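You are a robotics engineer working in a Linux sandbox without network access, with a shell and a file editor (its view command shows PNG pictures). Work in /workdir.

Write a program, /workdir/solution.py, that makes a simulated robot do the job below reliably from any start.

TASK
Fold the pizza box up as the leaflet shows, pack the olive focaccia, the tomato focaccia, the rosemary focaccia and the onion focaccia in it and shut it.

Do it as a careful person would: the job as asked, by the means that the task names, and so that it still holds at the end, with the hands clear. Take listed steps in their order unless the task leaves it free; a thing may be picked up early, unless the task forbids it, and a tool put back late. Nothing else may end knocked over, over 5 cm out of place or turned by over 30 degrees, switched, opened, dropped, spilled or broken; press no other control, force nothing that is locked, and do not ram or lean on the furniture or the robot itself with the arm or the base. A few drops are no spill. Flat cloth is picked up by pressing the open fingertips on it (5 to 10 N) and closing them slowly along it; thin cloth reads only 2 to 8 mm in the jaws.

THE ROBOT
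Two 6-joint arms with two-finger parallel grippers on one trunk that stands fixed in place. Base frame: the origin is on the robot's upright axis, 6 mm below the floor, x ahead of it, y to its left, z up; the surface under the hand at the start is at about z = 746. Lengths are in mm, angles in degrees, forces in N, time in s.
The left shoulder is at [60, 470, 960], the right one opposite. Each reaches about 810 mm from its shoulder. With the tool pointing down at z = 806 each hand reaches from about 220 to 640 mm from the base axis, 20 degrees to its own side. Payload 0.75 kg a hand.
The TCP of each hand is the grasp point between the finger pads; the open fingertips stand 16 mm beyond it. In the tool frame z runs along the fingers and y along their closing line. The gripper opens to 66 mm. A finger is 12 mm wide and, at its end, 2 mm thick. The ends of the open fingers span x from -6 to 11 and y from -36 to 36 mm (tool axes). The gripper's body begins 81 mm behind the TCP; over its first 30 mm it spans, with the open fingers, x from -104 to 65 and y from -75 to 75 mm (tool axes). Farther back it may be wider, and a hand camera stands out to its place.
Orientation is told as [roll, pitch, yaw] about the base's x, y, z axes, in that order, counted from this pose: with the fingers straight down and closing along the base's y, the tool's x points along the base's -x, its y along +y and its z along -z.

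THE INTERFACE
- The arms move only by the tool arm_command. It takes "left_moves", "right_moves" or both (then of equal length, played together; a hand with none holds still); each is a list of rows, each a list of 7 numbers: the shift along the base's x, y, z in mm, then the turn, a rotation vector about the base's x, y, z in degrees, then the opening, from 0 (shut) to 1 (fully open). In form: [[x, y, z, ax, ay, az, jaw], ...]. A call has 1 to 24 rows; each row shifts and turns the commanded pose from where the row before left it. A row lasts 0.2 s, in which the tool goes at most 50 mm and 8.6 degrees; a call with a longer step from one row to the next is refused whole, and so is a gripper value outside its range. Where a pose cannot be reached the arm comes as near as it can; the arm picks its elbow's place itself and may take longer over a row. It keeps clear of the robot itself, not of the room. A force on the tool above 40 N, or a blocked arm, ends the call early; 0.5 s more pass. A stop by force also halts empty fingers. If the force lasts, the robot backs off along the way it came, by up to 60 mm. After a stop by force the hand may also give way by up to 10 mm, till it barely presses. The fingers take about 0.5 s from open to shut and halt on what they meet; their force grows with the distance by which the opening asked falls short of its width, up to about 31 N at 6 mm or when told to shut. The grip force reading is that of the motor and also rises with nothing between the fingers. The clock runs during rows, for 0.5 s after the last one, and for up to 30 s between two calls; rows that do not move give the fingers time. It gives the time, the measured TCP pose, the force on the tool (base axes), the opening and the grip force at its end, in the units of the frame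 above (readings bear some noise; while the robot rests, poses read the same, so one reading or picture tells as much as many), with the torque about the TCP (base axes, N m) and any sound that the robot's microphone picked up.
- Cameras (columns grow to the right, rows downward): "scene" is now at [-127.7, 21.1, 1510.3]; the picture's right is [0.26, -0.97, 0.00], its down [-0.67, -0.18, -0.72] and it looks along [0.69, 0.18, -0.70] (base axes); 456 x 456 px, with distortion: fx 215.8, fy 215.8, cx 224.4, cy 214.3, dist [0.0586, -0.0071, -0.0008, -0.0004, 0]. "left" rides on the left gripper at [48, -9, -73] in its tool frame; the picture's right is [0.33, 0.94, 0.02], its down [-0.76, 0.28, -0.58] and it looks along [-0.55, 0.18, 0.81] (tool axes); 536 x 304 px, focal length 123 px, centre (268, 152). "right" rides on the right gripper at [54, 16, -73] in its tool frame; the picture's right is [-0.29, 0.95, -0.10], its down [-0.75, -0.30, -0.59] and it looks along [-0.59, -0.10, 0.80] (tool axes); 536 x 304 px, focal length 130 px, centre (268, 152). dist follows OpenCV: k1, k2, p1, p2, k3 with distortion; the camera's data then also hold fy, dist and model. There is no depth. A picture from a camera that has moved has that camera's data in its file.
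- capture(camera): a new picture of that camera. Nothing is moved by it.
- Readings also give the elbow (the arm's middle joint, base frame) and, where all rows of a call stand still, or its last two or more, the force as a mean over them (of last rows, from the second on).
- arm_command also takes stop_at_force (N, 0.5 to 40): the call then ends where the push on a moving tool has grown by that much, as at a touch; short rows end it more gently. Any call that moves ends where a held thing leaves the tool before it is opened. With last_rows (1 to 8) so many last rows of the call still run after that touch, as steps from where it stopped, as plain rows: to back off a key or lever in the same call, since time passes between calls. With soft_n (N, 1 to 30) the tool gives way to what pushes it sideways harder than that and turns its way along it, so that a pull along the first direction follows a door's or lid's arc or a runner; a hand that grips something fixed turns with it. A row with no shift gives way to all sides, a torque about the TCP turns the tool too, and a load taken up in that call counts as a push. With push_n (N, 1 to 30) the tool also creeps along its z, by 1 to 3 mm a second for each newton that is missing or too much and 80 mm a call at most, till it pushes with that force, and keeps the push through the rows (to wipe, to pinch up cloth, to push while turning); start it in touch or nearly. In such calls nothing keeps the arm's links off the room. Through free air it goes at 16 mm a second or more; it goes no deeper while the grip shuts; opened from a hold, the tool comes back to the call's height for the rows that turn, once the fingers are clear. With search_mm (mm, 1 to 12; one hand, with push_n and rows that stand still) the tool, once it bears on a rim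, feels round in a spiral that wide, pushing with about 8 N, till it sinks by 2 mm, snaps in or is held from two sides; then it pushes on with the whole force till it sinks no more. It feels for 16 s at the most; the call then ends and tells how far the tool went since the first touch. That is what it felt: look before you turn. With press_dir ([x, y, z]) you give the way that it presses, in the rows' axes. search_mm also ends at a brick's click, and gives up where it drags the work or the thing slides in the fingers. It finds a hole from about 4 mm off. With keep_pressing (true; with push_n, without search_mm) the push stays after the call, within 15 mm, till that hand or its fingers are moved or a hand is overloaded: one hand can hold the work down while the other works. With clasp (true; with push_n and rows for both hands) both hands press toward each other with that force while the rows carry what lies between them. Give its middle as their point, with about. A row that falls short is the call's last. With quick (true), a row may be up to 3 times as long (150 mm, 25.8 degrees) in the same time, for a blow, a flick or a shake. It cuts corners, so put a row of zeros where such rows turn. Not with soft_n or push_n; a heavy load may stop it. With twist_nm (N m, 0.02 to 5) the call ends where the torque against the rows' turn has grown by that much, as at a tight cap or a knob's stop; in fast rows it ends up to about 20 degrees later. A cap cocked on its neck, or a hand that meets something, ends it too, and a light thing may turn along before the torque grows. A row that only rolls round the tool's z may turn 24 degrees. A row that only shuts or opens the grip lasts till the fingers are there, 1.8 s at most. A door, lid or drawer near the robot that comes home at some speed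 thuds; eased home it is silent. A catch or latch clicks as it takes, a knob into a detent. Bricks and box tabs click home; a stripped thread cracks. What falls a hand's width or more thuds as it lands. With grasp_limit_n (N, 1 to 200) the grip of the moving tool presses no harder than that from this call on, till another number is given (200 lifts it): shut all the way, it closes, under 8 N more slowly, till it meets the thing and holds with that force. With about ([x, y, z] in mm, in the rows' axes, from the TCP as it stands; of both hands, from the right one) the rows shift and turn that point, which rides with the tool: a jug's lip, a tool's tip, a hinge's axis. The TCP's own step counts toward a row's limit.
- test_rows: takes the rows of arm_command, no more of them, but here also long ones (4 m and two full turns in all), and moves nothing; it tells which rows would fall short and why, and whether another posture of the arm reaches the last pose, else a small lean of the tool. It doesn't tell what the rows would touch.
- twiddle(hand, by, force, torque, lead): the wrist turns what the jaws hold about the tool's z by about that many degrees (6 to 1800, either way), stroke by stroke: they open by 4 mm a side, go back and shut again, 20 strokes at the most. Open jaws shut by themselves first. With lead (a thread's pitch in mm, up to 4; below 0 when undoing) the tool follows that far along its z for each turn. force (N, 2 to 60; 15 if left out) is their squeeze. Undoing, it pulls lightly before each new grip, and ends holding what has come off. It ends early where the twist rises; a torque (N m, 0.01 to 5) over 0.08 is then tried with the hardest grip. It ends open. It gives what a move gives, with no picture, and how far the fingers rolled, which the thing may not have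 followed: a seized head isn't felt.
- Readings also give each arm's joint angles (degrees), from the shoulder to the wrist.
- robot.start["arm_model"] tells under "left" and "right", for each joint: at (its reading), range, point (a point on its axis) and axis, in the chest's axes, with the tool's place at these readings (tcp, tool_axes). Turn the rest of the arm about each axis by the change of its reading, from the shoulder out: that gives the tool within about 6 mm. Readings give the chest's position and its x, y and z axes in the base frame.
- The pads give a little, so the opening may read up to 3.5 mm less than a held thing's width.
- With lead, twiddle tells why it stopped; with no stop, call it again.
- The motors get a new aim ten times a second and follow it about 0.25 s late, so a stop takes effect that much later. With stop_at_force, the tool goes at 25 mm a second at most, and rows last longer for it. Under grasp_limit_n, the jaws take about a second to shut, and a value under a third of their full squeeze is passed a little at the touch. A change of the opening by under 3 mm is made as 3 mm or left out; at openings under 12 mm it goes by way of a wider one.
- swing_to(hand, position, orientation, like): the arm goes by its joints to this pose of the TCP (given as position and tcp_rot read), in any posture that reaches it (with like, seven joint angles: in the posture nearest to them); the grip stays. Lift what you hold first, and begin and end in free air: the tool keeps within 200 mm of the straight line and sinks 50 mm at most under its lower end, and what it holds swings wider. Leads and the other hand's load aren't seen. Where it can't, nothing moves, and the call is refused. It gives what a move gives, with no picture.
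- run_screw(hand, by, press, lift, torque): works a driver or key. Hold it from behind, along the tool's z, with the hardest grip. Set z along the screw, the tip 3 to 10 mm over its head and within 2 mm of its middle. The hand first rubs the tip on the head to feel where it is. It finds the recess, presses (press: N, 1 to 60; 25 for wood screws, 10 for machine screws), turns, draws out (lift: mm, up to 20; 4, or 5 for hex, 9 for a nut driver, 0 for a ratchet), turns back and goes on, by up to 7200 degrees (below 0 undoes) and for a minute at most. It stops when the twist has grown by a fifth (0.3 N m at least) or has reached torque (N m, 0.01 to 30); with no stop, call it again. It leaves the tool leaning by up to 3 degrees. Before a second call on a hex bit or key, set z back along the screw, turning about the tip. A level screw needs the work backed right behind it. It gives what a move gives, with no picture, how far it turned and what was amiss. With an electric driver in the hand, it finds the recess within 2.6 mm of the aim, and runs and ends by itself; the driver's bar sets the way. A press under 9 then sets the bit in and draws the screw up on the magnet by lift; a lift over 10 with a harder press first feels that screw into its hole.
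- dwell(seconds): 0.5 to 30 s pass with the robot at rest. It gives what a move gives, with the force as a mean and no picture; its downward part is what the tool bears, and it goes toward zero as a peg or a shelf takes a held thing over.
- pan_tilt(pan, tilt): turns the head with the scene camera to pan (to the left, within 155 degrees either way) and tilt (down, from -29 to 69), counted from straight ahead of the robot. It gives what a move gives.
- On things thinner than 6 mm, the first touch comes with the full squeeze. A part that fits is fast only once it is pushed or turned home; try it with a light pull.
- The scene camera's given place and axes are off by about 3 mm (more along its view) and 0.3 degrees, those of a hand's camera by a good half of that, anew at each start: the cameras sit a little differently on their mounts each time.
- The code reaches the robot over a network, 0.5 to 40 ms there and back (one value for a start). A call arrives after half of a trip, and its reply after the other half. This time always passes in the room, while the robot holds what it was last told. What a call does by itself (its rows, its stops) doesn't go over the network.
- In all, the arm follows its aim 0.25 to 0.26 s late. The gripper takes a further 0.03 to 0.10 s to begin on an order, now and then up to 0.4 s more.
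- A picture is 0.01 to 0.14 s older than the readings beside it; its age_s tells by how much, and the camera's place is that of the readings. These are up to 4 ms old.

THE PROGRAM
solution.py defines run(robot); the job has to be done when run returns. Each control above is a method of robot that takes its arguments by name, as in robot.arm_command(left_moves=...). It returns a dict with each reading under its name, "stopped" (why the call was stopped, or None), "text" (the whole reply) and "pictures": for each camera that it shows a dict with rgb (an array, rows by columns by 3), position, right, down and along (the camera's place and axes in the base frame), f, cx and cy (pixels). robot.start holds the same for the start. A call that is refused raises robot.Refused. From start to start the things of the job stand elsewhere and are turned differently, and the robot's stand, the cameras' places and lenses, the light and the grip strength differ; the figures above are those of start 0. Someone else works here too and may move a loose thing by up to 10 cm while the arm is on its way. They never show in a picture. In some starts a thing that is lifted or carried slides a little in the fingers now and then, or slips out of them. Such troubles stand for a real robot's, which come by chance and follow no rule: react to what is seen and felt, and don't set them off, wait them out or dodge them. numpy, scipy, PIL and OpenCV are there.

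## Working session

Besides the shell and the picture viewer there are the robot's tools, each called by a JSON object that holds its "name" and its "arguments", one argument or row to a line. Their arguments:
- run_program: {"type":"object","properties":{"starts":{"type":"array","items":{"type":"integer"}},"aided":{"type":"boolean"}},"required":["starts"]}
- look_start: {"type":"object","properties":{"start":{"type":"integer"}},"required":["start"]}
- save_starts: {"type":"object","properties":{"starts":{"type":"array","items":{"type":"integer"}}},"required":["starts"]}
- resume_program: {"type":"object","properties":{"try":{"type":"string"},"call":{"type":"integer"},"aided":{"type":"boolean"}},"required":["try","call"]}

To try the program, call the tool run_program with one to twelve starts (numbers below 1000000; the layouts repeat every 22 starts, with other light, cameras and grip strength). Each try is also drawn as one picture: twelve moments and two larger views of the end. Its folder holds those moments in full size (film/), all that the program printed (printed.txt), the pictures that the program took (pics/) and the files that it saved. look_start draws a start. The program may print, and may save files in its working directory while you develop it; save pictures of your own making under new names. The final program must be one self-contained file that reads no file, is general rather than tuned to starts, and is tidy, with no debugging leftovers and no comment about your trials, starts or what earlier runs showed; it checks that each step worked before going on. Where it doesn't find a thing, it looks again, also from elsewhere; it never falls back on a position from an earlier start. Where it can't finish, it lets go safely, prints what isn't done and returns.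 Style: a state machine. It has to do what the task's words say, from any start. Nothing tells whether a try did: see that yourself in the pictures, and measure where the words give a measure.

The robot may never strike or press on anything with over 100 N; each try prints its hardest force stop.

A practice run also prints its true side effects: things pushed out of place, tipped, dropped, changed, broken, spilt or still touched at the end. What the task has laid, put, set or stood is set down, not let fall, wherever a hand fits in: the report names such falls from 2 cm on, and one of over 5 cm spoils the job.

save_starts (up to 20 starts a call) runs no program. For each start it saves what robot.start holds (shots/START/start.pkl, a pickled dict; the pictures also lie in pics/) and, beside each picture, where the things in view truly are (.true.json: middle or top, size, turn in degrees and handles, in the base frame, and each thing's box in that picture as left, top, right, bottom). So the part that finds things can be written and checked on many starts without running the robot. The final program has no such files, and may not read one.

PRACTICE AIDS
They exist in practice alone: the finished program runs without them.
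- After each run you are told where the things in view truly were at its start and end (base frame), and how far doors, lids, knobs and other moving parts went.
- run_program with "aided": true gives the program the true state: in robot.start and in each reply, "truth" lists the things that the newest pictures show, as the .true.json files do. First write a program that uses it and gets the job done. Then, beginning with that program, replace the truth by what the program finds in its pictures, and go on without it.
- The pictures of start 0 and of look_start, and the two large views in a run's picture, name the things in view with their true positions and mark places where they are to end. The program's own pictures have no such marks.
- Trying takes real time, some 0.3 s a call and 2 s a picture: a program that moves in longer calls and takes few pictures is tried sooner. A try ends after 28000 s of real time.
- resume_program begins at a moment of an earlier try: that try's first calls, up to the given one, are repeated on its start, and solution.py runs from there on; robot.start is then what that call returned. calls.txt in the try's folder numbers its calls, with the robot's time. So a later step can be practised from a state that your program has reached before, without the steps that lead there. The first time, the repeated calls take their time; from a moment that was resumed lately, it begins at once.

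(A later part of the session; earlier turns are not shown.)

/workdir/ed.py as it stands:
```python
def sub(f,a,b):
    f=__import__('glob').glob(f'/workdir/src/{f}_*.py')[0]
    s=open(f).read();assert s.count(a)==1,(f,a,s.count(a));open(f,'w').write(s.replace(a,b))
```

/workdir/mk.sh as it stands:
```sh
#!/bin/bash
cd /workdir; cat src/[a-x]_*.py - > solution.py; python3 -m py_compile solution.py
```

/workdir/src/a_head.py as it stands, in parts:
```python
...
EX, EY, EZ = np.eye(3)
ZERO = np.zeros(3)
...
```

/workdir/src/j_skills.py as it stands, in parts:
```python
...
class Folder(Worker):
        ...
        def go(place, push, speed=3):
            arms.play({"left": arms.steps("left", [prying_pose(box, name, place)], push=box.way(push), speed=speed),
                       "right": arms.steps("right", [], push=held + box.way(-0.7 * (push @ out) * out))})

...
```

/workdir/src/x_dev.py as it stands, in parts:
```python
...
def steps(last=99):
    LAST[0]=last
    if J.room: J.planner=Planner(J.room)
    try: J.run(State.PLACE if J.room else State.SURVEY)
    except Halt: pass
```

```bash
cd /workdir && cat src/m_job.py src/x_dev.py; cat det.py res.py lg.py
```

```text
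# ---------------------------------------------------------------- the state machine

State = enum.Enum("State", "SURVEY PLACE WORK CHECK RECOVER GIVE_UP DONE END")
TRIES = 5


class Job(Folder):
    """For each step of the leaflet: places the box, works on it and checks the result before going on."""

    def __init__(self, robot):
        super().__init__(robot)
        self.planner, self.reason = None, ""
        self.number = self.tries = self.shifts = 0

    def on_survey(self):
        self.survey()
        self.planner = Planner(self.room)
        self.look()
        return State.PLACE

    def on_place(self):
        note('mark')
        target = self.planner.better_place(self.number, self.box.pose)
        if target is None or self.shifts >= 2:
            return State.WORK
        self.shifts += 1
        (self.slide if self.number else self.drag)(target)
        self.look()
        note(f'PUT {target[:2,3]}{atan2d(target[1,0],target[0,0]):.0f}')
        return State.PLACE

    def on_work(self):
        step, self.shifts = STEPS[self.number], 0
        getattr(self, step.skill)(step.part)
        return State.CHECK

    def on_check(self):
        step = STEPS[self.number]
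        self.box = self.box.folded(step.result)
        self.look(step.result)
        note('did')
        for name, least in step.least.items():
            if self.box.angle[name] < least:
                raise Trouble(f"the {name} is folded by only {self.box.angle[name]:.0f} degrees")
        self.number, self.tries = self.number + 1, 0
        return State.PLACE if self.number < len(STEPS) else State.DONE

    def on_recover(self):
        self.withdraw()
        if not self.planner:
            return State.SURVEY
        self.look(STEPS[self.number].result)
        return State.PLACE

    def on_give_up(self):
        with contextlib.suppress(Trouble, self.robot.Refused):
            self.withdraw()
        print(f"Stopped because {self.reason}. Not done: {', '.join(step.name for step in STEPS[self.number:])}.")
        return State.END

    def on_done(self):
        print("The box is folded, holds the four focaccias and is shut.")
        return State.END

    def run(self, state=State.SURVEY):
        while state != State.END:
            try:
                state = getattr(self, "on_" + state.name.lower())()
            except (Trouble, self.robot.Refused) as trouble:
                self.reason, self.tries = str(trouble), self.tries + 1
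                note('TROUBLE ' + self.reason[:90])
                state = State.RECOVER if self.tries < TRIES else State.GIVE_UP


def run(robot):
    Job(robot).run()
import pickle
np.set_printoptions(precision=0,suppress=True,linewidth=200)
SH={'front wall':'front','wall top':'top','inner wall':'inner','left front ear':'near front ear','right front ear':'far front ear','left side':'near side','right side':'far side','back wall':'back','left back ear':'near back ear','right back ear':'far back ear','lid':'lid','left lid wing':'near wing','right lid wing':'far wing','lid flap':'flap'}
def short(k): return ''.join(w[0] for w in k.split()) if ' ' in k else k
PIV={'front':(0,-81.5),'near side':(-101.5,0),'far side':(101.5,0),'back':(0,81.5)}
class Spy:
    def __init__(s,r):
        s.r=r;s.start=r.start;s.Refused=r.Refused;s.last=r.start;s.truth=[];s.log=[];s.n=0;s.things={};s.angles={};s.pose=None;s.tr(r.start);s.said={}
    def tr(s,o):
        if 'truth' not in o: return
        s.truth=o['truth'];s.angles.update({SH[t['name'][10:]]:t['now'] for t in s.truth if 'now' in t})
        T={t['name']:t for t in s.truth};s.things.update(T)
        if 'pizza box' not in T: return
        b=T['pizza box'];A=[(0,0)];B=[b['centre'][:2]];s.tilt=b['tilt']
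        for n,t in T.items():
            k=SH.get(n[10:])
            if k in PIV: A.append(PIV[k]);B.append(t['pivot'][:2])
        A=np.array(A);B=np.array(B);a=A-A.mean(0);c=B-B.mean(0)
        s.yaw=y=atan2d((a[:,0]*c[:,1]-a[:,1]*c[:,0]).sum(),(a*c).sum()) if len(A)>2 else b['yaw']
        s.pose=frame(rz(y),[*(B.mean(0)-rz(y)[:2,:2]@A.mean(0)),b['centre'][2]-.3])
        if 'pizza box lid' in T and 'pizza box back wall' not in T:
            p=apply(inverse(s.pose),T['pizza box lid']['pivot']);s.angles['back']=atan2d(p[2],p[1]-81.5)
            p=apply(inverse(s.pose),T['pizza box lid']['centre']);l=s.angles['lid'];s.angles['back']=atan2d(p[2],p[1]-81.5)-atan2d(76.4*sind(l),48.2+76.4*cosd(l))
    def __getattr__(s,n):
        def f(**kw):
            o=getattr(s.r,n)(**kw);s.n+=1
            if 'left_position' in o: s.last=o
            s.tr(o)
            for k,v in o.items():
                if not any(w in k for w in('left_','right_','chest','head','allow','truth','pictures','text','taken','so far')) and k not in('t','stopped'): say(f'   !! {s.n} {k} {v}')
            s.log.append((n,kw,{k:v for k,v in o.items() if k!='text'},s.last,s.pose,dict(s.angles)));return o
        return f
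    def state(s):
        ch={k:v for k,v in s.angles.items() if abs(v-s.said.get(k,0))>=1};s.said.update(ch)
        return (f"{s.pose[:2,3]}y{s.yaw:.0f}"+(f" tilt{s.tilt:.0f} " if s.tilt>.5 else ' ') if s.pose is not None else '')+' '.join(f'{short(k)}={v:.0f}' for k,v in sorted(ch.items()))
LOUD=[0];QUIET=[0];PEEK=[0];AID=[1];DETAIL=[];LOOKS=[];SHOTS={};OFF=[np.eye(4)]
def say(t,loud=0):
    t=' '.join(t.replace('. ',' ').replace('.]',']').split()).replace('[ ','[');DETAIL.append(t)
    if loud or LOUD[0]: print(t)
def food(): return {n[:2]:(OFF[0]@frame(rz(t['yaw']),t['centre']),t) for n,t in S.things.items() if n.endswith('focaccia') and 'goal' not in n}
def note(tag,h=None,peek=0,**k):
    t=''
    if peek and PEEK[0]: S.capture(camera=OTHER[h]);S.capture(camera='scene') if PEEK[0]>1 else 0
    if tag is not None and not isinstance(tag,str): tag=str(tag)
    if tag=='shot': k['shot'].n=S.n;SHOTS[S.n]=dict(pose=k['shot'].pose,robot=J.arms.balls(),food=food(),level=J.box.pose[2,3]);return
    if tag=='calibrated':
        x=k['x'];B=J.box.pose@frame(rz(x[3]),x[:3])
        if S.pose is not None: OFF[0]=B@inverse(S.pose);t=f'off{B[:3,3]-S.pose[:3,3]}'
        say(f"#{S.n} CAL {t} L{x[10:16]} R{x[22:28]} {np.percentile(np.abs(np.concatenate(k['misses'])),70):.2f}",1);return
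    if tag=='mark':
        A.wait(.5);mark()
        if J.number>=LAST[0]: raise Halt
        return
    if tag=='did': S.said.update(dict.fromkeys(STEPS[J.number].result,999));tag=f'DID {J.number} {STEPS[J.number].skill}'
    if tag in('look','glance'):
        true=Box(OFF[0]@S.pose,S.angles) if S.pose is not None else None
        LOOKS.append(dict(n=[s.n for s in k['shots']],expect=(J.box.pose,J.box.angle),true=true and (true.pose,true.angle),tilt=getattr(S,'tilt',0),busy=set(J.busy),step=J.number,tag=tag))
        if AID[0] and tag=='look': true.pose[2,3]=J.box.pose[2,3];J.box=true
        return
    if tag=='piece':
        P=k.pop('piece');F=min(food().values(),key=lambda f:np.linalg.norm(f[0][:3,3]-P[:3,3]))[0];D=inverse(F)@P;t=f'err{D[:3,3]} {wrap(atan2d(D[1,0],D[0,0]),180):.0f}'
        if AID[0]: P[:2,:]=F[:2,:]
    if k.pop('food',0):
        for n,(F,tr) in food().items():
            D=inverse(J.box.pose)@F
            if abs(D[1,3])<120: t+=f" {n}{D[:3,3]}{wrap(atan2d(D[1,0],D[0,0])-90,180):.0f}"+(f"t{tr['tilt']}" if tr['tilt'] else '')
    if h:
        a=J.arms[h];B=inverse(J.box.pose);t+=f'{h[0]}{apply(B,a.tip())} off{apply(B,a.tip())-apply(B@a.goal,TIP)} F{B[:3,:3]@a.force} w{a.width:.0f}'
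    t+=''.join(f' {a}={np.round(b,1)}' for a,b in k.items())
    say(f'#{S.n} {tag} {t} {S.state()}',tag[:2].isupper() and tag not in('GRASP','SET') and (not QUIET[0] or tag[:3]=='TRO'))
MARKS={}
def mark():
    MARKS[S.n]=pickle.dumps(dict(arms={h:A[h].__dict__ for h in SIDE},box=(J.box.pose,J.box.angle),off=OFF[0],angles=S.angles,things=S.things,pose=S.pose,
        job={k:v for k,v in J.__dict__.items() if k not in('robot','arms','box','room','planner')},room={k:v for k,v in J.room.__dict__.items() if k not in('distance',)}))
RESUME=None
def run(robot):
    global S,A,J
    import zlib,base64
    S=Spy(robot);J=Job(S);A=J.arms
    if RESUME:
        m=pickle.loads(zlib.decompress(base64.b85decode(RESUME[1])));S.n=RESUME[0];S.log=[None]*S.n
        for h in SIDE: A[h].__dict__.update(m['arms'][h])
        J.box=Box(*m['box']);OFF[0]=m['off'];S.angles=m['angles'];S.said=dict(S.angles);S.things=m['things'];S.pose=m['pose'];J.__dict__.update(m['job'])
        J.room=Room.__new__(Room);J.room.__dict__.update(m['room']);J.room.furnish(J.room.pieces)
    try: trial()
    except Trouble as e: S.capture(camera='scene');note('TROUBLE '+str(e)[:90])
    finally:
        if QUIET[0]: print([l for l in DETAIL if ' DID ' in l or ' CAL ' in l][-1:])
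        for l in S.log:
            for p in (l[2].get('pictures',{}) if l else {}).values(): p['rgb']=cv2.imencode('.png',p['rgb'])[1]
        pickle.dump(dict(log=S.log,looks=LOOKS,shots=SHOTS,marks={n:zlib.compress(m) for n,m in MARKS.items()}),open('log.pkl','wb'));open('detail.txt','w').write('\n'.join(DETAIL)+'\n')
class Halt(Exception): pass
LAST=[99]
def steps(last=99):
    LAST[0]=last
    if J.room: J.planner=Planner(J.room)
    try: J.run(State.PLACE if J.room else State.SURVEY)
    except Halt: pass
import sys,logs,re
a,b=int(sys.argv[2]),int(sys.argv[3])
for l in open(logs.rundir(sys.argv[1])+'/detail.txt'):
    m=re.search(r'\d+',l)
    if m and a<=int(m[0])<=b and (len(sys.argv)<5 or re.search(sys.argv[4],l)): print(l,end='')
"""res.py RUN N: appends the saved state at call N of a run to solution.py"""
import logs,sys,pickle,base64
m=pickle.load(open(logs.rundir(sys.argv[1])+'/log.pkl','rb'))['marks'];n=int(sys.argv[2])
if n not in m: sys.exit(f'marks: {list(m)}')
open('/workdir/solution.py','a').write(f'\nRESUME=({n},{base64.b85encode(m[n])!r})\n')
import sys,pickle,glob,numpy as np
np.set_printoptions(precision=0,suppress=True,linewidth=220)
exec(open('src/a_head.py').read()+open('src/b_kin.py').read())
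import logs;L=logs.load(sys.argv[1])['log'];said={}
short=lambda k:''.join(w[0] for w in k.split()) if ' ' in k else k
for i in range(int(sys.argv[2])-1,min(len(L),int(sys.argv[3]))):
    n,kw,o,last,pose,ang=L[i][:6];t=f'{i+1} {n[:3]}'
    for h in SIDE:
        if h+'_moves' in kw or kw.get('hand')==h:
            T=frame(Rotation.from_euler('xyz',last[h+'_tcp_rot'],degrees=True).as_matrix()@DOWN,last[h+'_position'])
            t+=f" {h[0].upper()}{len(kw.get(h+'_moves',[]))} {apply((inverse(pose) if pose is not None else np.eye(4))@T,TIP)}r{np.array(last[h+'_tcp_rot'])}F{np.array(last[h+'_force'])}w{last[h+'_grip_width']:.0f}"
            if len(sys.argv)>4: t+=f" q{np.delete(last[h+'_joint angles'],2)}"
        else: t+=f" {h[0]}F{np.array(last[h+'_force'])}"
    ch={k:v for k,v in ang.items() if abs(v-said.get(k,0))>=1};said.update(ch)
    t+=(f' {pose[:3,3]} ' if pose is not None else '')+' '.join(f'{short(k)}={v:.0f}' for k,v in ch.items())
    print(' '.join(t.replace('. ',' ').replace('.]',']').split()).replace('[ ','['))
```

```bash
cd /workdir && ./mk.sh <<'E'

def trial():
    global TRIES
    TRIES=3;QUIET[0]=1;steps()
E
cat logs.py cam.py; cat mont.py; cat ed.py
```

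```text
import glob,pickle,cv2
def rundir(a): return sorted(glob.glob('/workdir/runs/*'))[-1] if a=='-' else sorted(glob.glob('/workdir/runs/'+(a.replace('_','_start') if '_' in a else a+'*')))[-1]
def load(a):
    d=pickle.load(open((a if a.startswith('/') else rundir(a))+'/log.pkl','rb'))
    for l in d['log']:
        for p in (l[2].get('pictures',{}) if l else {}).values(): p['rgb']=cv2.imdecode(p['rgb'],1)
    return d
import numpy as np, cv2, pickle, json, glob
def ray(p,uv):
    uv=np.asarray(uv,float).reshape(-1,2)
    K=np.array([[p['f'],0,p['cx']],[0,p.get('fy',p['f']),p['cy']],[0,0,1]])
    d=np.array(p.get('dist',np.zeros(5)),float)
    n=cv2.undistortPoints(uv.reshape(-1,1,2),K,d).reshape(-1,2)
    A=np.array([p['right'],p['down'],p['along']])
    return np.c_[n,np.ones(len(n))]@A
def hit(p,uv,z):
    r=ray(p,uv);o=np.array(p['position'])
    return o+r*((z-o[2])/r[:,2])[:,None]
def proj(p,X):
    X=np.asarray(X,float).reshape(-1,3)
    A=np.array([p['right'],p['down'],p['along']])
    c=(X-np.array(p['position']))@A.T
    x=c[:,0]/c[:,2];y=c[:,1]/c[:,2]
    k1,k2,p1,p2,k3=p.get('dist',np.zeros(5))
    r2=x*x+y*y;g=1+k1*r2+k2*r2*r2+k3*r2**3
    xd=x*g+2*p1*x*y+p2*(r2+2*x*x);yd=y*g+p1*(r2+2*y*y)+2*p2*x*y
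    return np.c_[p['f']*xd+p['cx'],p.get('fy',p['f'])*yd+p['cy']]
def start(s): return pickle.load(open(f'/workdir/shots/{s}/start.pkl','rb'))
def truth(s):
    T={}
    for f in glob.glob(f'/workdir/shots/{s}/pics/*.true.json'):
        for t in json.load(open(f))['things']: T[t['name']]=t
    return T
from PIL import Image
def load(f):
    p=json.load(open(f.replace('.png','.json')));p['rgb']=np.array(Image.open(f).convert('RGB'));return p
def tri(obs):
    A=np.zeros((3,3));b=np.zeros(3)
    for p,uv in obs:
        r=ray(p,uv)[0];r/=np.linalg.norm(r);M=np.eye(3)-np.outer(r,r);A+=M;b+=M@np.array(p['position'])
    return np.linalg.solve(A,b)
import sys,pickle,glob,numpy as np,cv2
from PIL import Image
import logs;d=sys.argv[1];L=logs.load(d)['log'];W=eval('np.r_[%s]'%sys.argv[2]);ims=[]
for i,l in enumerate(L):
    if l and l[0]=='capture' and i+1 in W and (len(sys.argv)<4 or l[1]['camera'][0] in sys.argv[3]):
        c=l[1]['camera'];im=l[2]['pictures'][c]['rgb']
        if c=='scene':
            from cam import proj
            u,v=proj(l[2]['pictures'][c],[380,150,790])[0].astype(int);im=cv2.resize(im[v-51:v+51,max(0,u-90):u+90],(536,304),interpolation=cv2.INTER_CUBIC)
        else: im=im[::-1,::-1]
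        im=(255*(im/255.)**.8).astype('uint8').copy();cv2.putText(im,f'#{i+1} {c}',(4,296),0,.55,(255,255,0),2);ims.append(im)
print(d,len(ims));ims+=[ims[0]*0]*(-len(ims)%3)
Image.fromarray(np.vstack([np.hstack(ims[i:i+3]) for i in range(0,len(ims),3)])).save('/workdir/pics/m.png')
def sub(f,a,b):
    f=__import__('glob').glob(f'/workdir/src/{f}_*.py')[0]
    s=open(f).read();assert s.count(a)==1,(f,a,s.count(a));open(f,'w').write(s.replace(a,b))
```

{"name": "run_program", "arguments": {
  "starts": [44,47,49,51,59],
  "aided": true
}}

```text
start 44: the program ran to its end; ended at 1464 s after 784 calls; force stops 0; side effects: focaccia box hangs over the edge; picture: runs/083_start44/film.png
truly, at the start (base frame, mm): pizza box middle [386.0, 265.0, 748.0], turned -14.0 degrees; olive focaccia middle [342.0, -114.0, 770.0], turned -11.0 degrees; pizza box inside top [387.0, 267.0, 749.0], turned -14.0 degrees; tomato focaccia middle [394.0, -64.0, 770.0], turned 48.0 degrees; rosemary focaccia middle [465.0, -85.0, 770.0], turned -84.0 degrees; onion focaccia middle [404.0, -181.0, 770.0], turned -129.0 degrees; pizza box front wall middle [361.0, 162.0, 748.0], turned to -0.0 degrees (shut 90.0, open 0.0); pizza box wall top middle [355.0, 136.0, 748.0], turned to -0.0 degrees (shut 90.0, open 0.0); pizza box inner wall middle [348.0, 110.0, 748.0], turned to -0.0 degrees (shut 90.0, open 0.0); pizza box left front ear middle [239.0, 191.0, 748.0], turned to -0.0 degrees (shut 90.0, open 0.0); pizza box left side middle [264.0, 295.0, 748.0], turned to 0.0 degrees (shut 90.0, open 0.0); pizza box right front ear middle [483.0, 131.0, 748.0], turned to -0.0 degrees (shut 90.0, open 0.0); pizza box right side middle [508.0, 235.0, 748.0],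 turned to 0.0 degrees (shut 90.0, open 0.0); pizza box back wall middle [412.0, 368.0, 748.0], turned to -0.0 degrees (shut 90.0, open 0.0); serving board middle [404.0, -99.0, 753.0], turned 144.0 degrees; pizza box left back ear middle [290.0, 397.0, 748.0], turned to 0.0 degrees (shut 90.0, open 0.0)
truly, at the end (base frame, mm): pizza box middle [304.0, 116.0, 748.0], turned 0.0 degrees; olive focaccia middle [338.0, -113.0, 770.0], turned -11.0 degrees; pizza box inside top [304.0, 117.0, 749.0], turned 0.0 degrees; tomato focaccia middle [331.0, 147.0, 760.0], turned 83.0 degrees; rosemary focaccia middle [334.0, 151.0, 781.0], turned -90.0 degrees; onion focaccia middle [258.0, 156.0, 760.0], turned -92.0 degrees; serving board middle [399.0, -100.0, 753.0], turned 144.0 degrees; pizza box wall top middle [303.0, 37.0, 796.0], turned to 86.8 degrees (shut 90.0, open 0.0); pizza box front wall middle [303.0, 34.0, 772.0], turned to 89.4 degrees (shut 90.0, open 0.0); pizza box inner wall middle [303.0, 41.0, 773.0], turned to 92.3 degrees (shut 90.0, open 0.0); pizza box lid flap middle [305.0, 381.0, 848.0], turned to 68.7 degrees (shut 90.0, open 0.0); pizza box right lid wing middle [398.0, 306.0, 816.0], turned to 102.1 degrees (shut 90.0, open 0.0); pizza box lid middle [305.0, 311.0, 798.0], turned to -1.6 degrees (shut 90.0, open 0.0); pizza box left lid wing middle [211.0, 307.0, 816.0], turned to 100.2 degrees (shut 90.0, open 0.0); pizza box right side middle [406.0, 115.0, 772.0], turned to 89.0 degrees (shut 90.0, open 0.0); pizza box left side middle [202.0, 116.0, 772.0], turned to 89.0 degrees (shut 90.0, open 0.0)
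truly, parts that move: pizza box front wall turns from 90 (shut) to 0 (open) degrees: -0 at the start, -0 to 91.7 on the way, 89.4 at the end; pizza box wall top turns from 90 (shut) to 0 (open) degrees: -0 at the start, -0 to 119.7 on the way, 86.8 at the end; pizza box inner wall turns from 90 (shut) to 0 (open) degrees: -0 at the start, -0 to 108.5 on the way, 92.3 at the end; pizza box left front ear turns from 90 (shut) to 0 (open) degrees: -0 at the start, -34.6 to 140.1 on the way, 89.6 at the end; pizza box left side turns from 90 (shut) to 0 (open) degrees: 0 at the start, 0 to 150.2 on the way, 89 at the end; pizza box right front ear turns from 90 (shut) to 0 (open) degrees: -0 at the start, -6.8 to 147.2 on the way, 89.6 at the end; pizza box right side turns from 90 (shut) to 0 (open) degrees: 0 at the start, 0 to 139.3 on the way, 89 at the end; pizza box back wall turns from 90 (shut) to 0 (open) degrees: -0 at the start, -1.5 to 90.7 on the way, 24.9 at the end
#49 CAL off[7 -3 0] L[1 -0 0 -0 -3 0] R[1 -0 -0 -4 -0 0] 0.48
#523 TROUBLE the far wing is folded by only 78 degrees [335 134]y-7
#669 TROUBLE the fingers did not close on a focaccia [304 115]y-1
#757 TROUBLE a focaccia is no longer where it was [311 111]y-0
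#783 TROUBLE a focaccia is no longer where it was [304 116]y-0
Stopped because a focaccia is no longer where it was. Not done: packing the focaccias, shutting the lid.
['#596 DID 12 fold_flap [337 133]y-9 back=31 flap=69']

start 47: the program ran to its end; ended at 1350 s after 740 calls; force stops 0; side effects: none; picture: runs/083_start47/film.png
truly, at the start (base frame, mm): pizza box middle [389.0, 184.0, 736.0], turned 8.0 degrees; olive focaccia middle [522.0, -178.0, 756.0], turned 122.0 degrees; pizza box inside top [388.0, 185.0, 738.0], turned 8.0 degrees; tomato focaccia middle [595.0, -137.0, 756.0], turned 152.0 degrees; rosemary focaccia middle [455.0, -140.0, 756.0], turned -134.0 degrees; onion focaccia middle [523.0, -84.0, 756.0], turned 88.0 degrees; pizza box front wall middle [404.0, 79.0, 736.0], turned to -0.0 degrees (shut 90.0, open 0.0); pizza box wall top middle [408.0, 52.0, 736.0], turned to -0.0 degrees (shut 90.0, open 0.0); pizza box left side middle [264.0, 165.0, 736.0], turned to 0.0 degrees (shut 90.0, open 0.0); pizza box back wall middle [374.0, 288.0, 736.0], turned to -0.0 degrees (shut 90.0, open 0.0); pizza box right side middle [513.0, 202.0, 736.0], turned to 0.0 degrees (shut 90.0, open 0.0); pizza box inner wall middle [412.0, 25.0, 736.0], turned to -0.0 degrees (shut 90.0, open 0.0); pizza box left front ear middle [280.0, 59.0, 736.0], turned to -0.0 degrees (shut 90.0, open 0.0); pizza box right front ear middle [528.0, 95.0, 736.0], turned to -0.0 degrees (shut 90.0, open 0.0); pizza box left back ear middle [249.0, 270.0, 736.0], turned to 0.0 degrees (shut 90.0, open 0.0); pizza box right back ear middle [498.0, 306.0, 736.0], turned to 0.0 degrees (shut 90.0, open 0.0)
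truly, at the end (base frame, mm): pizza box middle [321.0, 31.0, 736.0], turned -13.0 degrees; olive focaccia middle [352.0, 0.0, 748.0], turned 77.0 degrees; pizza box inside top [322.0, 33.0, 738.0], turned -13.0 degrees; tomato focaccia middle [367.0, 68.0, 748.0], turned -103.0 degrees; rosemary focaccia middle [455.0, -140.0, 756.0], turned -134.0 degrees; onion focaccia middle [294.0, 84.0, 748.0], turned 78.0 degrees; serving board middle [517.0, -133.0, 741.0], turned -134.0 degrees; pizza box lid flap middle [378.0, 279.0, 854.0], turned to 69.1 degrees (shut 90.0, open 0.0); pizza box right lid wing middle [455.0, 189.0, 816.0], turned to 97.4 degrees (shut 90.0, open 0.0); pizza box lid middle [364.0, 216.0, 798.0], turned to -3.1 degrees (shut 90.0, open 0.0); pizza box left lid wing middle [272.0, 231.0, 815.0], turned to 101.3 degrees (shut 90.0, open 0.0); pizza box back wall middle [344.0, 131.0, 749.0], turned to 31.6 degrees (shut 90.0, open 0.0); pizza box right back ear middle [411.0, 91.0, 760.0], turned to 89.2 degrees (shut 90.0, open 0.0); pizza box right side middle [420.0, 9.0, 760.0], turned to 91.5 degrees (shut 90.0, open 0.0); pizza box left back ear middle [266.0, 124.0, 761.0], turned to 89.8 degrees (shut 90.0, open 0.0); pizza box wall top middle [304.0, -45.0, 785.0], turned to 84.1 degrees (shut 90.0, open 0.0)
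truly, parts that move: pizza box front wall turns from 90 (shut) to 0 (open) degrees: -0 at the start, -0.1 to 90.5 on the way, 89.4 at the end; pizza box wall top turns from 90 (shut) to 0 (open) degrees: -0 at the start, -0 to 109.4 on the way, 84.1 at the end; pizza box left side turns from 90 (shut) to 0 (open) degrees: 0 at the start, 0 to 147.7 on the way, 89 at the end; pizza box back wall turns from 90 (shut) to 0 (open) degrees: -0 at the start, -1.5 to 90.7 on the way, 31.6 at the end; pizza box right side turns from 90 (shut) to 0 (open) degrees: 0 at the start, 0 to 142.5 on the way, 91.5 at the end; pizza box inner wall turns from 90 (shut) to 0 (open) degrees: -0 at the start, -0 to 109 on the way, 95 at the end; pizza box left front ear turns from 90 (shut) to 0 (open) degrees: -0 at the start, -26.6 to 148.8 on the way, 89.6 at the end; pizza box right front ear turns from 90 (shut) to 0 (open) degrees: -0 at the start, -13.3 to 147.6 on the way, 89.6 at the end
#47 CAL off[-3 0 2] L[1 -0 0 -2 1 -2] R[1 0 0 -3 -2 -5] 0.51
#715 TROUBLE a focaccia is no longer where it was [321 31]y-13
#727 TROUBLE a focaccia is no longer where it was [321 31]y-13
#739 TROUBLE a focaccia is no longer where it was [321 31]y-13
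Stopped because a focaccia is no longer where it was. Not done: packing the focaccias, shutting the lid.
['#625 DID 12 fold_flap [324 40]y-13 back=33 flap=69 lid=-3']

start 49: the program ran to its end; ended at 1357 s after 729 calls; force stops 0; side effects: none; picture: runs/083_start49/film.png
truly, at the start (base frame, mm): pizza box middle [437.0, 228.0, 746.0], turned 15.0 degrees; olive focaccia middle [385.0, -192.0, 766.0], turned -72.0 degrees; pizza box inside top [437.0, 229.0, 747.0], turned 15.0 degrees; tomato focaccia middle [499.0, -148.0, 766.0], turned 164.0 degrees; rosemary focaccia middle [416.0, -117.0, 766.0], turned 152.0 degrees; onion focaccia middle [472.0, -242.0, 766.0], turned 10.0 degrees; pizza box left front ear middle [344.0, 91.0, 746.0], turned to -0.0 degrees (shut 90.0, open 0.0); pizza box left side middle [316.0, 195.0, 746.0], turned to 0.0 degrees (shut 90.0, open 0.0); pizza box front wall middle [465.0, 126.0, 746.0], turned to -0.0 degrees (shut 90.0, open 0.0); pizza box wall top middle [472.0, 99.0, 746.0], turned to -0.0 degrees (shut 90.0, open 0.0); pizza box inner wall middle [479.0, 73.0, 746.0], turned to -0.0 degrees (shut 90.0, open 0.0); pizza box left back ear middle [288.0, 296.0, 746.0], turned to 0.0 degrees (shut 90.0, open 0.0); pizza box back wall middle [409.0, 330.0, 746.0], turned to -0.0 degrees (shut 90.0, open 0.0); pizza box right front ear middle [587.0, 157.0, 746.0], turned to -0.0 degrees (shut 90.0, open 0.0); serving board middle [444.0, -172.0, 750.0], turned -125.0 degrees; pizza box right side middle [558.0, 261.0, 746.0], turned to 0.0 degrees (shut 90.0, open 0.0)
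truly, at the end (base frame, mm): pizza box middle [318.0, 73.0, 746.0], turned -16.0 degrees; olive focaccia middle [385.0, -193.0, 766.0], turned -72.0 degrees; pizza box inside top [318.0, 75.0, 747.0], turned -16.0 degrees; tomato focaccia middle [364.0, 98.0, 757.0], turned -105.0 degrees; rosemary focaccia middle [344.0, 32.0, 757.0], turned 74.0 degrees; onion focaccia middle [292.0, 120.0, 757.0], turned 74.0 degrees; serving board middle [444.0, -172.0, 750.0], turned -125.0 degrees; pizza box lid flap middle [388.0, 314.0, 868.0], turned to 69.0 degrees (shut 90.0, open 0.0); pizza box right lid wing middle [460.0, 221.0, 827.0], turned to 93.7 degrees (shut 90.0, open 0.0); pizza box lid middle [370.0, 254.0, 810.0], turned to -0.1 degrees (shut 90.0, open 0.0); pizza box left lid wing middle [279.0, 274.0, 827.0], turned to 100.6 degrees (shut 90.0, open 0.0); pizza box right side middle [415.0, 45.0, 770.0], turned to 89.0 degrees (shut 90.0, open 0.0); pizza box back wall middle [346.0, 171.0, 758.0], turned to 30.9 degrees (shut 90.0, open 0.0); pizza box right back ear middle [411.0, 126.0, 770.0], turned to 92.6 degrees (shut 90.0, open 0.0); pizza box left back ear middle [267.0, 167.0, 770.0], turned to 96.0 degrees (shut 90.0, open 0.0); pizza box wall top middle [296.0, -2.0, 794.0], turned to 85.3 degrees (shut 90.0, open 0.0)
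truly, parts that move: pizza box left front ear turns from 90 (shut) to 0 (open) degrees: -0 at the start, -27.8 to 146.6 on the way, 89.6 at the end; pizza box left side turns from 90 (shut) to 0 (open) degrees: 0 at the start, 0 to 148.3 on the way, 89 at the end; pizza box front wall turns from 90 (shut) to 0 (open) degrees: -0 at the start, -0.1 to 90.6 on the way, 89.4 at the end; pizza box wall top turns from 90 (shut) to 0 (open) degrees: -0 at the start, -0 to 116.6 on the way, 85.3 at the end; pizza box inner wall turns from 90 (shut) to 0 (open) degrees: -0 at the start, -0 to 107.4 on the way, 93.9 at the end; pizza box left back ear turns from 90 (shut) to 0 (open) degrees: 0 at the start, -27.9 to 166.2 on the way, 96 at the end; pizza box back wall turns from 90 (shut) to 0 (open) degrees: -0 at the start, -1.7 to 90.6 on the way, 30.9 at the end; pizza box right front ear turns from 90 (shut) to 0 (open) degrees: -0 at the start, -13.2 to 147 on the way, 89.6 at the end
#46 CAL off[-0 3 0] L[-0 -0 0 -1 0 -2] R[0 0 -0 0 -1 -2] 0.49
#74 TROUBLE the right hand fell short of its goal [332 171]y6
#175 TROUBLE the finger slipped off the near side [425 172]y-5
#211 TROUBLE the finger slipped off the near side [430 171]y-4
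#706 TROUBLE a focaccia is no longer where it was [318 73]y-16
#717 TROUBLE a focaccia is no longer where it was [318 73]y-16
#728 TROUBLE a focaccia is no longer where it was [318 73]y-16
Stopped because a focaccia is no longer where it was. Not done: packing the focaccias, shutting the lid.
['#619 DID 12 fold_flap [318 73]y-16 back=31 flap=69']

start 51: the program ran to its end; ended at 1206 s after 653 calls; force stops 0; side effects: none; picture: runs/083_start51/film.png
truly, at the start (base frame, mm): pizza box middle [338.0, 206.0, 749.0], turned 5.0 degrees; olive focaccia middle [453.0, -164.0, 770.0], turned 16.0 degrees; pizza box inside top [338.0, 207.0, 751.0], turned 5.0 degrees; tomato focaccia middle [343.0, -134.0, 770.0], turned -170.0 degrees; rosemary focaccia middle [369.0, -199.0, 770.0], turned 128.0 degrees; onion focaccia middle [427.0, -94.0, 770.0], turned 176.0 degrees; serving board middle [403.0, -130.0, 753.0], turned 109.0 degrees; pizza box inner wall middle [351.0, 46.0, 749.0], turned to -0.0 degrees (shut 90.0, open 0.0); pizza box wall top middle [349.0, 73.0, 749.0], turned to -0.0 degrees (shut 90.0, open 0.0); pizza box left front ear middle [222.0, 89.0, 749.0], turned to -0.0 degrees (shut 90.0, open 0.0); pizza box front wall middle [347.0, 100.0, 749.0], turned to -0.0 degrees (shut 90.0, open 0.0); pizza box left side middle [213.0, 196.0, 749.0], turned to 0.0 degrees (shut 90.0, open 0.0); pizza box right front ear middle [472.0, 109.0, 749.0], turned to -0.0 degrees (shut 90.0, open 0.0); pizza box left back ear middle [205.0, 301.0, 749.0], turned to 0.0 degrees (shut 90.0, open 0.0); pizza box back wall middle [330.0, 311.0, 749.0], turned to -0.0 degrees (shut 90.0, open 0.0); pizza box right side middle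 [464.0, 216.0, 749.0], turned to 0.0 degrees (shut 90.0, open 0.0)
truly, at the end (base frame, mm): pizza box middle [309.0, 70.0, 749.0], turned 0.0 degrees; olive focaccia middle [344.0, 107.0, 762.0], turned 90.0 degrees; pizza box inside top [309.0, 72.0, 751.0], turned 0.0 degrees; tomato focaccia middle [343.0, -134.0, 770.0], turned -170.0 degrees; rosemary focaccia middle [369.0, -199.0, 770.0], turned 128.0 degrees; onion focaccia middle [271.0, 102.0, 762.0], turned -90.0 degrees; pizza box wall top middle [309.0, -8.0, 797.0], turned to 86.6 degrees (shut 90.0, open 0.0); pizza box inner wall middle [309.0, -5.0, 774.0], turned to 92.5 degrees (shut 90.0, open 0.0); pizza box front wall middle [309.0, -12.0, 773.0], turned to 89.4 degrees (shut 90.0, open 0.0); pizza box right side middle [409.0, 71.0, 773.0], turned to 91.6 degrees (shut 90.0, open 0.0); pizza box lid flap middle [306.0, 322.0, 870.0], turned to 69.6 degrees (shut 90.0, open 0.0); serving board middle [403.0, -130.0, 753.0], turned 109.0 degrees; pizza box right lid wing middle [401.0, 254.0, 829.0], turned to 98.3 degrees (shut 90.0, open 0.0); pizza box lid middle [307.0, 259.0, 812.0], turned to -0.4 degrees (shut 90.0, open 0.0); pizza box right back ear middle [382.0, 147.0, 772.0], turned to 93.5 degrees (shut 90.0, open 0.0); pizza box left side middle [207.0, 69.0, 773.0], turned to 89.7 degrees (shut 90.0, open 0.0)
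truly, parts that move: pizza box inner wall turns from 90 (shut) to 0 (open) degrees: -0 at the start, -0 to 109.7 on the way, 92.5 at the end; pizza box wall top turns from 90 (shut) to 0 (open) degrees: -0 at the start, -0 to 114.1 on the way, 86.6 at the end; pizza box left front ear turns from 90 (shut) to 0 (open) degrees: -0 at the start, -31.8 to 139.6 on the way, 89.6 at the end; pizza box front wall turns from 90 (shut) to 0 (open) degrees: -0 at the start, -0 to 90.5 on the way, 89.4 at the end; pizza box left side turns from 90 (shut) to 0 (open) degrees: 0 at the start, 0 to 149.5 on the way, 89.7 at the end; pizza box right front ear turns from 90 (shut) to 0 (open) degrees: -0 at the start, -9.6 to 151.7 on the way, 89.6 at the end; pizza box left back ear turns from 90 (shut) to 0 (open) degrees: 0 at the start, -32.3 to 163.9 on the way, 94.6 at the end; pizza box back wall turns from 90 (shut) to 0 (open) degrees: -0 at the start, -1.7 to 90.7 on the way, 30.5 at the end
#45 CAL off[2 -2 2] L[-1 -1 0 2 -0 -0] R[-1 -0 0 1 0 -6] 0.50
#77 TROUBLE the finger slipped off the far side [347 206]y6
#468 TROUBLE the far wing is folded by only 76 degrees [390 103]y-3
#628 TROUBLE a focaccia is no longer where it was [309 70]y1
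#640 TROUBLE a focaccia is no longer where it was [309 70]y1
#652 TROUBLE a focaccia is no longer where it was [309 70]y1
Stopped because a focaccia is no longer where it was. Not done: packing the focaccias, shutting the lid.
['#572 DID 12 fold_flap [309 70]y0 back=31 flap=70']

start 59: the program ran to its end; ended at 1559 s after 832 calls; force stops 0; side effects: none; picture: runs/083_start59/film.png
truly, at the start (base frame, mm): pizza box middle [296.0, 197.0, 745.0], turned -7.0 degrees; olive focaccia middle [396.0, -267.0, 766.0], turned 127.0 degrees; pizza box inside top [296.0, 198.0, 746.0], turned -7.0 degrees; tomato focaccia middle [295.0, -203.0, 766.0], turned -88.0 degrees; rosemary focaccia middle [412.0, -183.0, 766.0], turned 86.0 degrees; onion focaccia middle [305.0, -288.0, 766.0], turned -2.0 degrees; serving board middle [349.0, -233.0, 749.0], turned 92.0 degrees; pizza box front wall middle [283.0, 91.0, 745.0], turned to -0.0 degrees (shut 90.0, open 0.0); pizza box wall top middle [280.0, 64.0, 745.0], turned to -0.0 degrees (shut 90.0, open 0.0); pizza box inner wall middle [276.0, 38.0, 745.0], turned to -0.0 degrees (shut 90.0, open 0.0); pizza box left front ear middle [158.0, 105.0, 745.0], turned to -0.0 degrees (shut 90.0, open 0.0); pizza box right front ear middle [407.0, 75.0, 745.0], turned to -0.0 degrees (shut 90.0, open 0.0); pizza box left side middle [171.0, 212.0, 745.0], turned to 0.0 degrees (shut 90.0, open 0.0); pizza box right side middle [420.0, 181.0, 745.0], turned to 0.0 degrees (shut 90.0, open 0.0); pizza box back wall middle [308.0, 302.0, 745.0], turned to -0.0 degrees (shut 90.0, open 0.0); pizza box left back ear middle [184.0, 316.0, 745.0], turned to 0.0 degrees (shut 90.0, open 0.0)
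truly, at the end (base frame, mm): pizza box inside top [386.0, 142.0, 746.0], turned 1.0 degrees; onion focaccia middle [305.0, -288.0, 766.0], turned -2.0 degrees; pizza box wall top middle [386.0, 62.0, 793.0], turned to 90.4 degrees (shut 90.0, open 0.0); pizza box front wall middle [386.0, 58.0, 769.0], turned to 89.4 degrees (shut 90.0, open 0.0); pizza box lid flap middle [386.0, 70.0, 772.0], turned to 86.5 degrees (shut 90.0, open 0.0); pizza box inner wall middle [386.0, 65.0, 769.0], turned to 88.8 degrees (shut 90.0, open 0.0); pizza box lid middle [386.0, 147.0, 792.0], turned to 93.1 degrees (shut 90.0, open 0.0); pizza box right side middle [487.0, 141.0, 769.0], turned to 91.5 degrees (shut 90.0, open 0.0); pizza box back wall middle [385.0, 223.0, 769.0], turned to 87.4 degrees (shut 90.0, open 0.0); pizza box left side middle [285.0, 139.0, 769.0], turned to 91.5 degrees (shut 90.0, open 0.0); leaflet middle [639.0, 224.0, 876.0], turned -101.0 degrees; serving board middle [349.0, -233.0, 749.0], turned 92.0 degrees
truly, parts that move: pizza box front wall turns from 90 (shut) to 0 (open) degrees: -0 at the start, -0 to 90.6 on the way, 89.4 at the end; pizza box wall top turns from 90 (shut) to 0 (open) degrees: -0 at the start, -0 to 114.1 on the way, 90.4 at the end; pizza box inner wall turns from 90 (shut) to 0 (open) degrees: -0 at the start, -0 to 108.9 on the way, 88.8 at the end; pizza box left front ear turns from 90 (shut) to 0 (open) degrees: -0 at the start, -31.2 to 153.5 on the way, 89.6 at the end; pizza box right front ear turns from 90 (shut) to 0 (open) degrees: -0 at the start, -15.1 to 149.6 on the way, 89.6 at the end; pizza box left side turns from 90 (shut) to 0 (open) degrees: 0 at the start, 0 to 149.3 on the way, 91.5 at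 the end; pizza box right side turns from 90 (shut) to 0 (open) degrees: 0 at the start, 0 to 143.5 on the way, 91.5 at the end; pizza box back wall turns from 90 (shut) to 0 (open) degrees: -0 at the start, -1.5 to 90.8 on the way, 87.4 at the end
#48 CAL off[-3 -1 3] L[1 -0 0 -1 0 2] R[0 -1 0 -1 1 -2] 0.46
#106 TROUBLE the finger slipped off the far side [305 173]y-1
The box is folded, holds the four focaccias and is shut.
['#832 DID 14 shut_lid [386 140]y0 back=87 flap=86 lid=93']
```

```bash
cd /workdir && for s in 44 47 49 51 59; do echo == $s; python3 det.py 083_$s 0 260 'edge|pry|reached|landed l' | awk '{ if ($2=="pry") printf "%s:%s ", $3,$4; else if ($2=="reached") print "->",$3; else if ($2=="edge") printf "%s edge %s %s %s %s %s %s %s| ", $1,$3,$10,$11,$12,$14,$15,$16; else printf "land %s ", $13}'; echo; done
```

```text
== 44
land dz=-1.5 #79 edge 1.2 F[9 2 3] crease=[101 -45 -3]| 8:-0,2 20:-0,2 35:0,1 50:1,1 -> 51
land dz=-0.6 #137 edge 0.4 F[-15 -1 0] crease=[-99 -46 -2]| 8:-0,2 20:-0,2 35:-0,2 50:-0,5 -> 55
land dz=-0.1 land dz=-0.7 
== 47
land dz=-1.3 land dz=-0.2 #108 edge 0.5 F[13 2 1] crease=[101 -44 -2]| 8:-0,2 20:-1,1 35:-1,2 50:0,2 -> 52
land dz=-0.3 #171 edge 0.5 F[-16 -1 9] crease=[-100 -45 -2]| 8:-1,-0 20:-2,-1 35:-1,4 50:-1,7 -> 58
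land dz=0.2 
== 49
land dz=-1.4 land dz=-0.8 #109 edge 1.1 F[13 2 1] crease=[102 -45 -2]| 8:-0,2 20:-1,1 35:-0,-0 50:0,3 -> 53
land dz=-0.4 #171 edge 1.2 F[-16 0 4] crease=[-99 -45 -2]| 8:-2,1 20:-2,3 35:-26,24 -> 23
land dz=-0.8 #207 edge 1.0 F[-16 1 4] crease=[-97 -45 -2]| 8:-1,3 20:-3,5 35:-17,14 -> 26
land dz=0.5 
== 51
land dz=0.4 #74 edge 1.1 F[10 6 5] crease=[102 -44 -1]| 8:-1,2 20:-44,11 -> 10
land dz=0.6 #106 edge 0.2 F[13 4 2] crease=[101 -44 -1]| 8:-0,3 20:-1,-0 35:-1,2 50:-0,1 -> 52
land dz=-1.5 #167 edge 0.4 F[-16 0 8] crease=[-100 -45 -3]| 8:-0,1 20:0,3 35:0,-0 50:-0,10 -> 62
land dz=0.2 land dz=0.3 
== 59
land dz=-2.4 land dz=-1.0 #104 edge 2.8 F[4 4 9] crease=[86 -54 -3]| 8:-38,2 -> 0
land dz=-1.4 #138 edge 0.0 F[13 3 2] crease=[102 -45 -2]| 8:0,1 20:0,0 35:0,3 50:0,0 -> 50
land dz=-2.2 #197 edge 0.9 F[-19 3 4] crease=[-98 -45 -4]| 8:0,1 20:-0,1 35:0,1 50:-0,6 -> 57
land dz=-1.1 
```

```bash
cd /workdir && python3 det.py 083_49 156 176; python3 det.py 083_51 58 78;python3 det.py 083_59 88 107
```

```text
#157 landed r[1 -111 6] off[1 1 8] F[-4 -5 8] w0 dz=5.0 [422 174]y-3
#160 held r[1 -112 6] off[-1 -1 1] F[-2 1 25] w0 [422 173]y-3
#164 landed l[-127 -45 3] off[0 0 7] F[-4 6 20] w66 dz=-0.4 [422 173]y-3
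#165 glide 12.3 4.1 l[-129 -44 7] off[-0 1 -1] F[1 -1 -2] w66 [422 173]y-3
#166 glide 7.6 1.5 l[-125 -45 4] off[1 0 -1] F[-2 1 -0] w66 [422 173]y-3
#167 glide 6.1 0.9 l[-123 -45 3] off[0 0 -0] F[-2 2 0] w66 [422 173]y-3
#168 glide 4.4 1.3 l[-122 -46 4] off[-0 -1 1] F[-2 2 1] w66 [422 173]y-3
#169 glide 0.4 1.4 l[-118 -45 4] off[1 -0 0] F[-3 2 0] w66 [422 173]y-3
#170 glide -1.8 1.0 l[-115 -45 3] off[-1 -0 0] F[-2 3 2] w66 [422 173]y-3
#171 edge 1.2 l[-114 -45 3] off[1 0 1] F[-16 0 4] w66 crease=[-99 -45 -2] [422 173]y-3
#172 pry 8 -2,1 l[-112 -42 9] off[1 2 -1] F[-16 2 -2] w66 [424 172]y-4 ns=7
#173 pry 20 -2,3 l[-109 -42 20] off[2 3 1] F[-18 2 -1] w66 [425 172]y-5 ns=21
#174 pry 35 -26,24 l[-71 -25 36] off[35 20 6] F[1 1 -2] w66 [425 172]y-5 ns=10
#175 reached 23 r[2 -112 6] off[0 -1 1] F[0 3 25] w0 [425 172]y-5
#175 TROUBLE the finger slipped off the near side [425 172]y-5
#60 landed r[-41 -93 5] off[4 3 7] F[-2 -5 5] w0 dz=3.9 [340 210]y5
#62 held r[-41 -93 5] off[0 0 1] F[1 2 25] w0 [340 210]y5
#67 landed l[128 -43 4] off[1 2 3] F[1 0 4] w66 dz=0.4 [340 210]y5
#68 glide 12.0 5.9 l[129 -45 10] off[0 0 1] F[-0 -0 -1] w66 [340 210]y5
#69 glide 8.6 2.1 l[126 -44 6] off[-0 1 -1] F[3 -3 -1] w66 [340 210]y5
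#70 glide 5.3 1.8 l[122 -45 6] off[-1 -0 0] F[4 -3 -2] w66 [340 210]y5
#71 glide 3.6 1.2 l[121 -45 5] off[-0 -0 0] F[4 -4 -2] w66 [340 210]y5
#72 glide 1.6 0.4 l[119 -45 4] off[1 0 -1] F[3 -2 -2] w66 [340 210]y5
#73 glide 0.8 1.9 l[118 -44 5] off[4 1 1] F[6 -3 -2] w66 [340 210]y5
#74 edge 1.1 l[117 -44 5] off[-1 1 1] F[10 6 5] w66 crease=[102 -44 -1] [340 209]y5
#75 pry 8 -1,2 l[116 -43 12] off[-1 1 1] F[19 -0 -3] w66 [339 209]y5 fs=9
#76 pry 20 -44,11 l[70 -70 17] off[-45 -26 -4] F[1 -3 -1] w66 [344 207]y6 fs=0
#77 reached 10 r[-32 -98 5] off[9 -5 1] F[7 6 22] w0 [347 206]y6
#77 TROUBLE the finger slipped off the far side [347 206]y6
#88 landed r[-44 -93 6] off[1 3 8] F[-2 -4 9] w0 dz=4.6 [305 172]y-1
#91 held r[-44 -92 6] off[0 1 1] F[1 -3 25] w0 [305 173]y-1
#97 landed l[128 -45 2] off[1 0 6] F[-2 2 8] w65 dz=-1.0 [305 173]y-1
#98 glide 11.4 4.2 l[129 -45 6] off[-1 -0 -1] F[-1 -1 -2] w66 [305 173]y-1
#99 glide 8.5 1.9 l[126 -45 4] off[-0 0 -0] F[5 -4 -1] w66 [305 173]y-1
#100 glide 5.9 0.4 l[123 -45 3] off[-1 -0 -1] F[4 -3 -1] w66 [305 173]y-1
#101 glide 4.1 0.4 l[121 -46 3] off[0 -1 -0] F[4 -5 -2] w66 [305 173]y-1
#102 glide 1.6 1.4 l[119 -44 3] off[1 1 0] F[5 -3 -2] w66 [305 173]y-1
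#103 glide -0.1 3.1 l[117 -43 5] off[3 2 2] F[5 -3 -1] w66 [305 173]y-1
#104 edge 2.8 l[101 -53 5] off[-16 -8 3] F[4 4 9] w66 crease=[86 -54 -3] [305 173]y-1
#105 pry 8 -38,2 l[63 -72 7] off[-37 -18 -3] F[5 -1 2] w66 [305 173]y-1
#106 reached 0 r[-44 -92 6] off[0 1 1] F[2 -2 30] w0 [305 173]y-1
#106 TROUBLE the finger slipped off the far side [305 173]y-1
```

```bash
cd /workdir && python3 - <<'E'
from ed import sub
sub('j',"""((12, 5), (9, 2.6), (6.5, 1.4), (4, 1), (1, 1), (-3, 0.8)):
            go(crease + (length + before) * out + height * EZ, ZERO, 2)""","""((12, 5), (9, 2.6), (6.5, 1.4), (4, 1), (1, 0.8), (-2.5, 0.4)):
            go(crease + (length + before) * out + height * EZ, min(0, before - 3) / 3.5 * EZ, 2)""")
E
python3 det.py 083_49 50 80; python3 lg.py 083_49 72 74 q; for s in 44 47 49 51 59; do python3 det.py 083_$s 0 999 'PUT|DID' | awk '{printf "%s ", ($2=="PUT"? "PUT"$3","$4"=>"$5","$6 : "d"$3)}'; echo; done
```

```text
#60 landed r[2 -107 8] off[2 3 9] F[-3 -3 4] w0 dz=6.5 [438 230]y16
#67 landed l[1 189 0] off[1 -1 4] F[-4 3 14] w0 dz=-1.4 [439 231]y16
!! 73 right hand out of reach, approached as far as the arm can row 3 (row 3: the arm would meet the robot's body; short by 6.0 mm and 0.0 degrees)
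#74 TROUBLE the right hand fell short of its goal [332 171]y6
!! 75 right hand out of reach, approached as far as the arm can row 1 (row 1: the arm would meet the robot's body; short by 13.0 mm and 0.0 degrees)
72 cap lF[4 4 10] rF[3 1 3] [340 174 746]
73 arm L9 [-10 185 1]r[-1 -2 -6]F[4 3 8]w0 q[25 15 140 0 24 19] R9 [-35 -118 7]r[2 -46 50]F[4 -0 4]w0 q[69 42 101 -121 13 134] [332 172 746]
74 swi lF[4 2 8] R0 [-35 -118 7]r[2 -46 50]F[0 1 2]w0 q[69 42 101 -121 14 134] [332 171 746]
d0 PUT[420,224]-6=>[411,232]y-7 d1 PUT[380,238]24=>[375,241]y25 d2 PUT[340,196]-30=>[334,200]y-30 d3 d4 PUT[320,154]6=>[315,156]y6 d5 PUT[320,154]6=>[313,158]y6 d6 PUT[370,126]-6=>[363,132]y-7 PUT[370,126]-6=>[362,132]y-7 d7 d8 PUT[340,126]-6=>[337,131]y-7 d9 d10 d10 d11 d12 PUT[310,112]0=>[303,117]y-1 PUT[310,112]0=>[305,115]y-1 PUT[310,112]0=>[304,117]y-1 PUT[310,112]0=>[304,116]y-0 
PUT[300,168]0=>[308,167]y2 d0 PUT[410,196]6=>[416,195]y6 d1 d2 PUT[330,14]-30=>[333,12]y-31 PUT[330,14]-30=>[339,16]y-27 d3 PUT[390,196]0=>[394,191]y-3 PUT[390,196]0=>[395,196]y-0 d4 d5 PUT[350,98]-12=>[357,101]y-16 PUT[350,98]-12=>[352,104]y-16 d6 PUT[420,84]18=>[423,86]y15 d7 d8 d9 d10 PUT[320,42]-12=>[320,40]y-12 d11 d12 
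d0 PUT[420,168]0=>[421,171]y-4 d1 d2 PUT[360,168]-18=>[362,170]y-16 d3 d4 PUT[370,112]-6=>[369,114]y-10 d5 PUT[370,112]-6=>[367,114]y-8 d6 d7 d8 PUT[320,70]-12=>[317,75]y-15 d9 d10 d11 d12 
d0 PUT[420,196]6=>[420,200]y5 d1 d2 PUT[340,182]-24=>[339,187]y-25 d3 d4 PUT[320,140]0=>[317,142]y-0 d5 d6 PUT[390,98]0=>[391,105]y-3 d7 d8 d9 d10 d10 d11 PUT[310,70]0=>[309,69]y1 d12 
PUT[300,168]0=>[303,169]y-1 d0 PUT[410,252]-6=>[412,251]y-6 d1 PUT[390,98]0=>[392,99]y1 d2 PUT[390,98]0=>[392,99]y0 d3 d4 PUT[350,98]-12=>[354,98]y-13 PUT[350,98]-12=>[355,102]y-14 d5 PUT[350,98]-12=>[356,104]y-15 PUT[350,98]-12=>[349,107]y-16 d6 PUT[370,98]-6=>[373,98]y-6 d7 d8 PUT[340,70]0=>[343,72]y-1 d9 d10 PUT[380,0]0=>[382,4]y-3 d11 d12 d13 PUT[380,140]0=>[385,141]y-0 d14 
```

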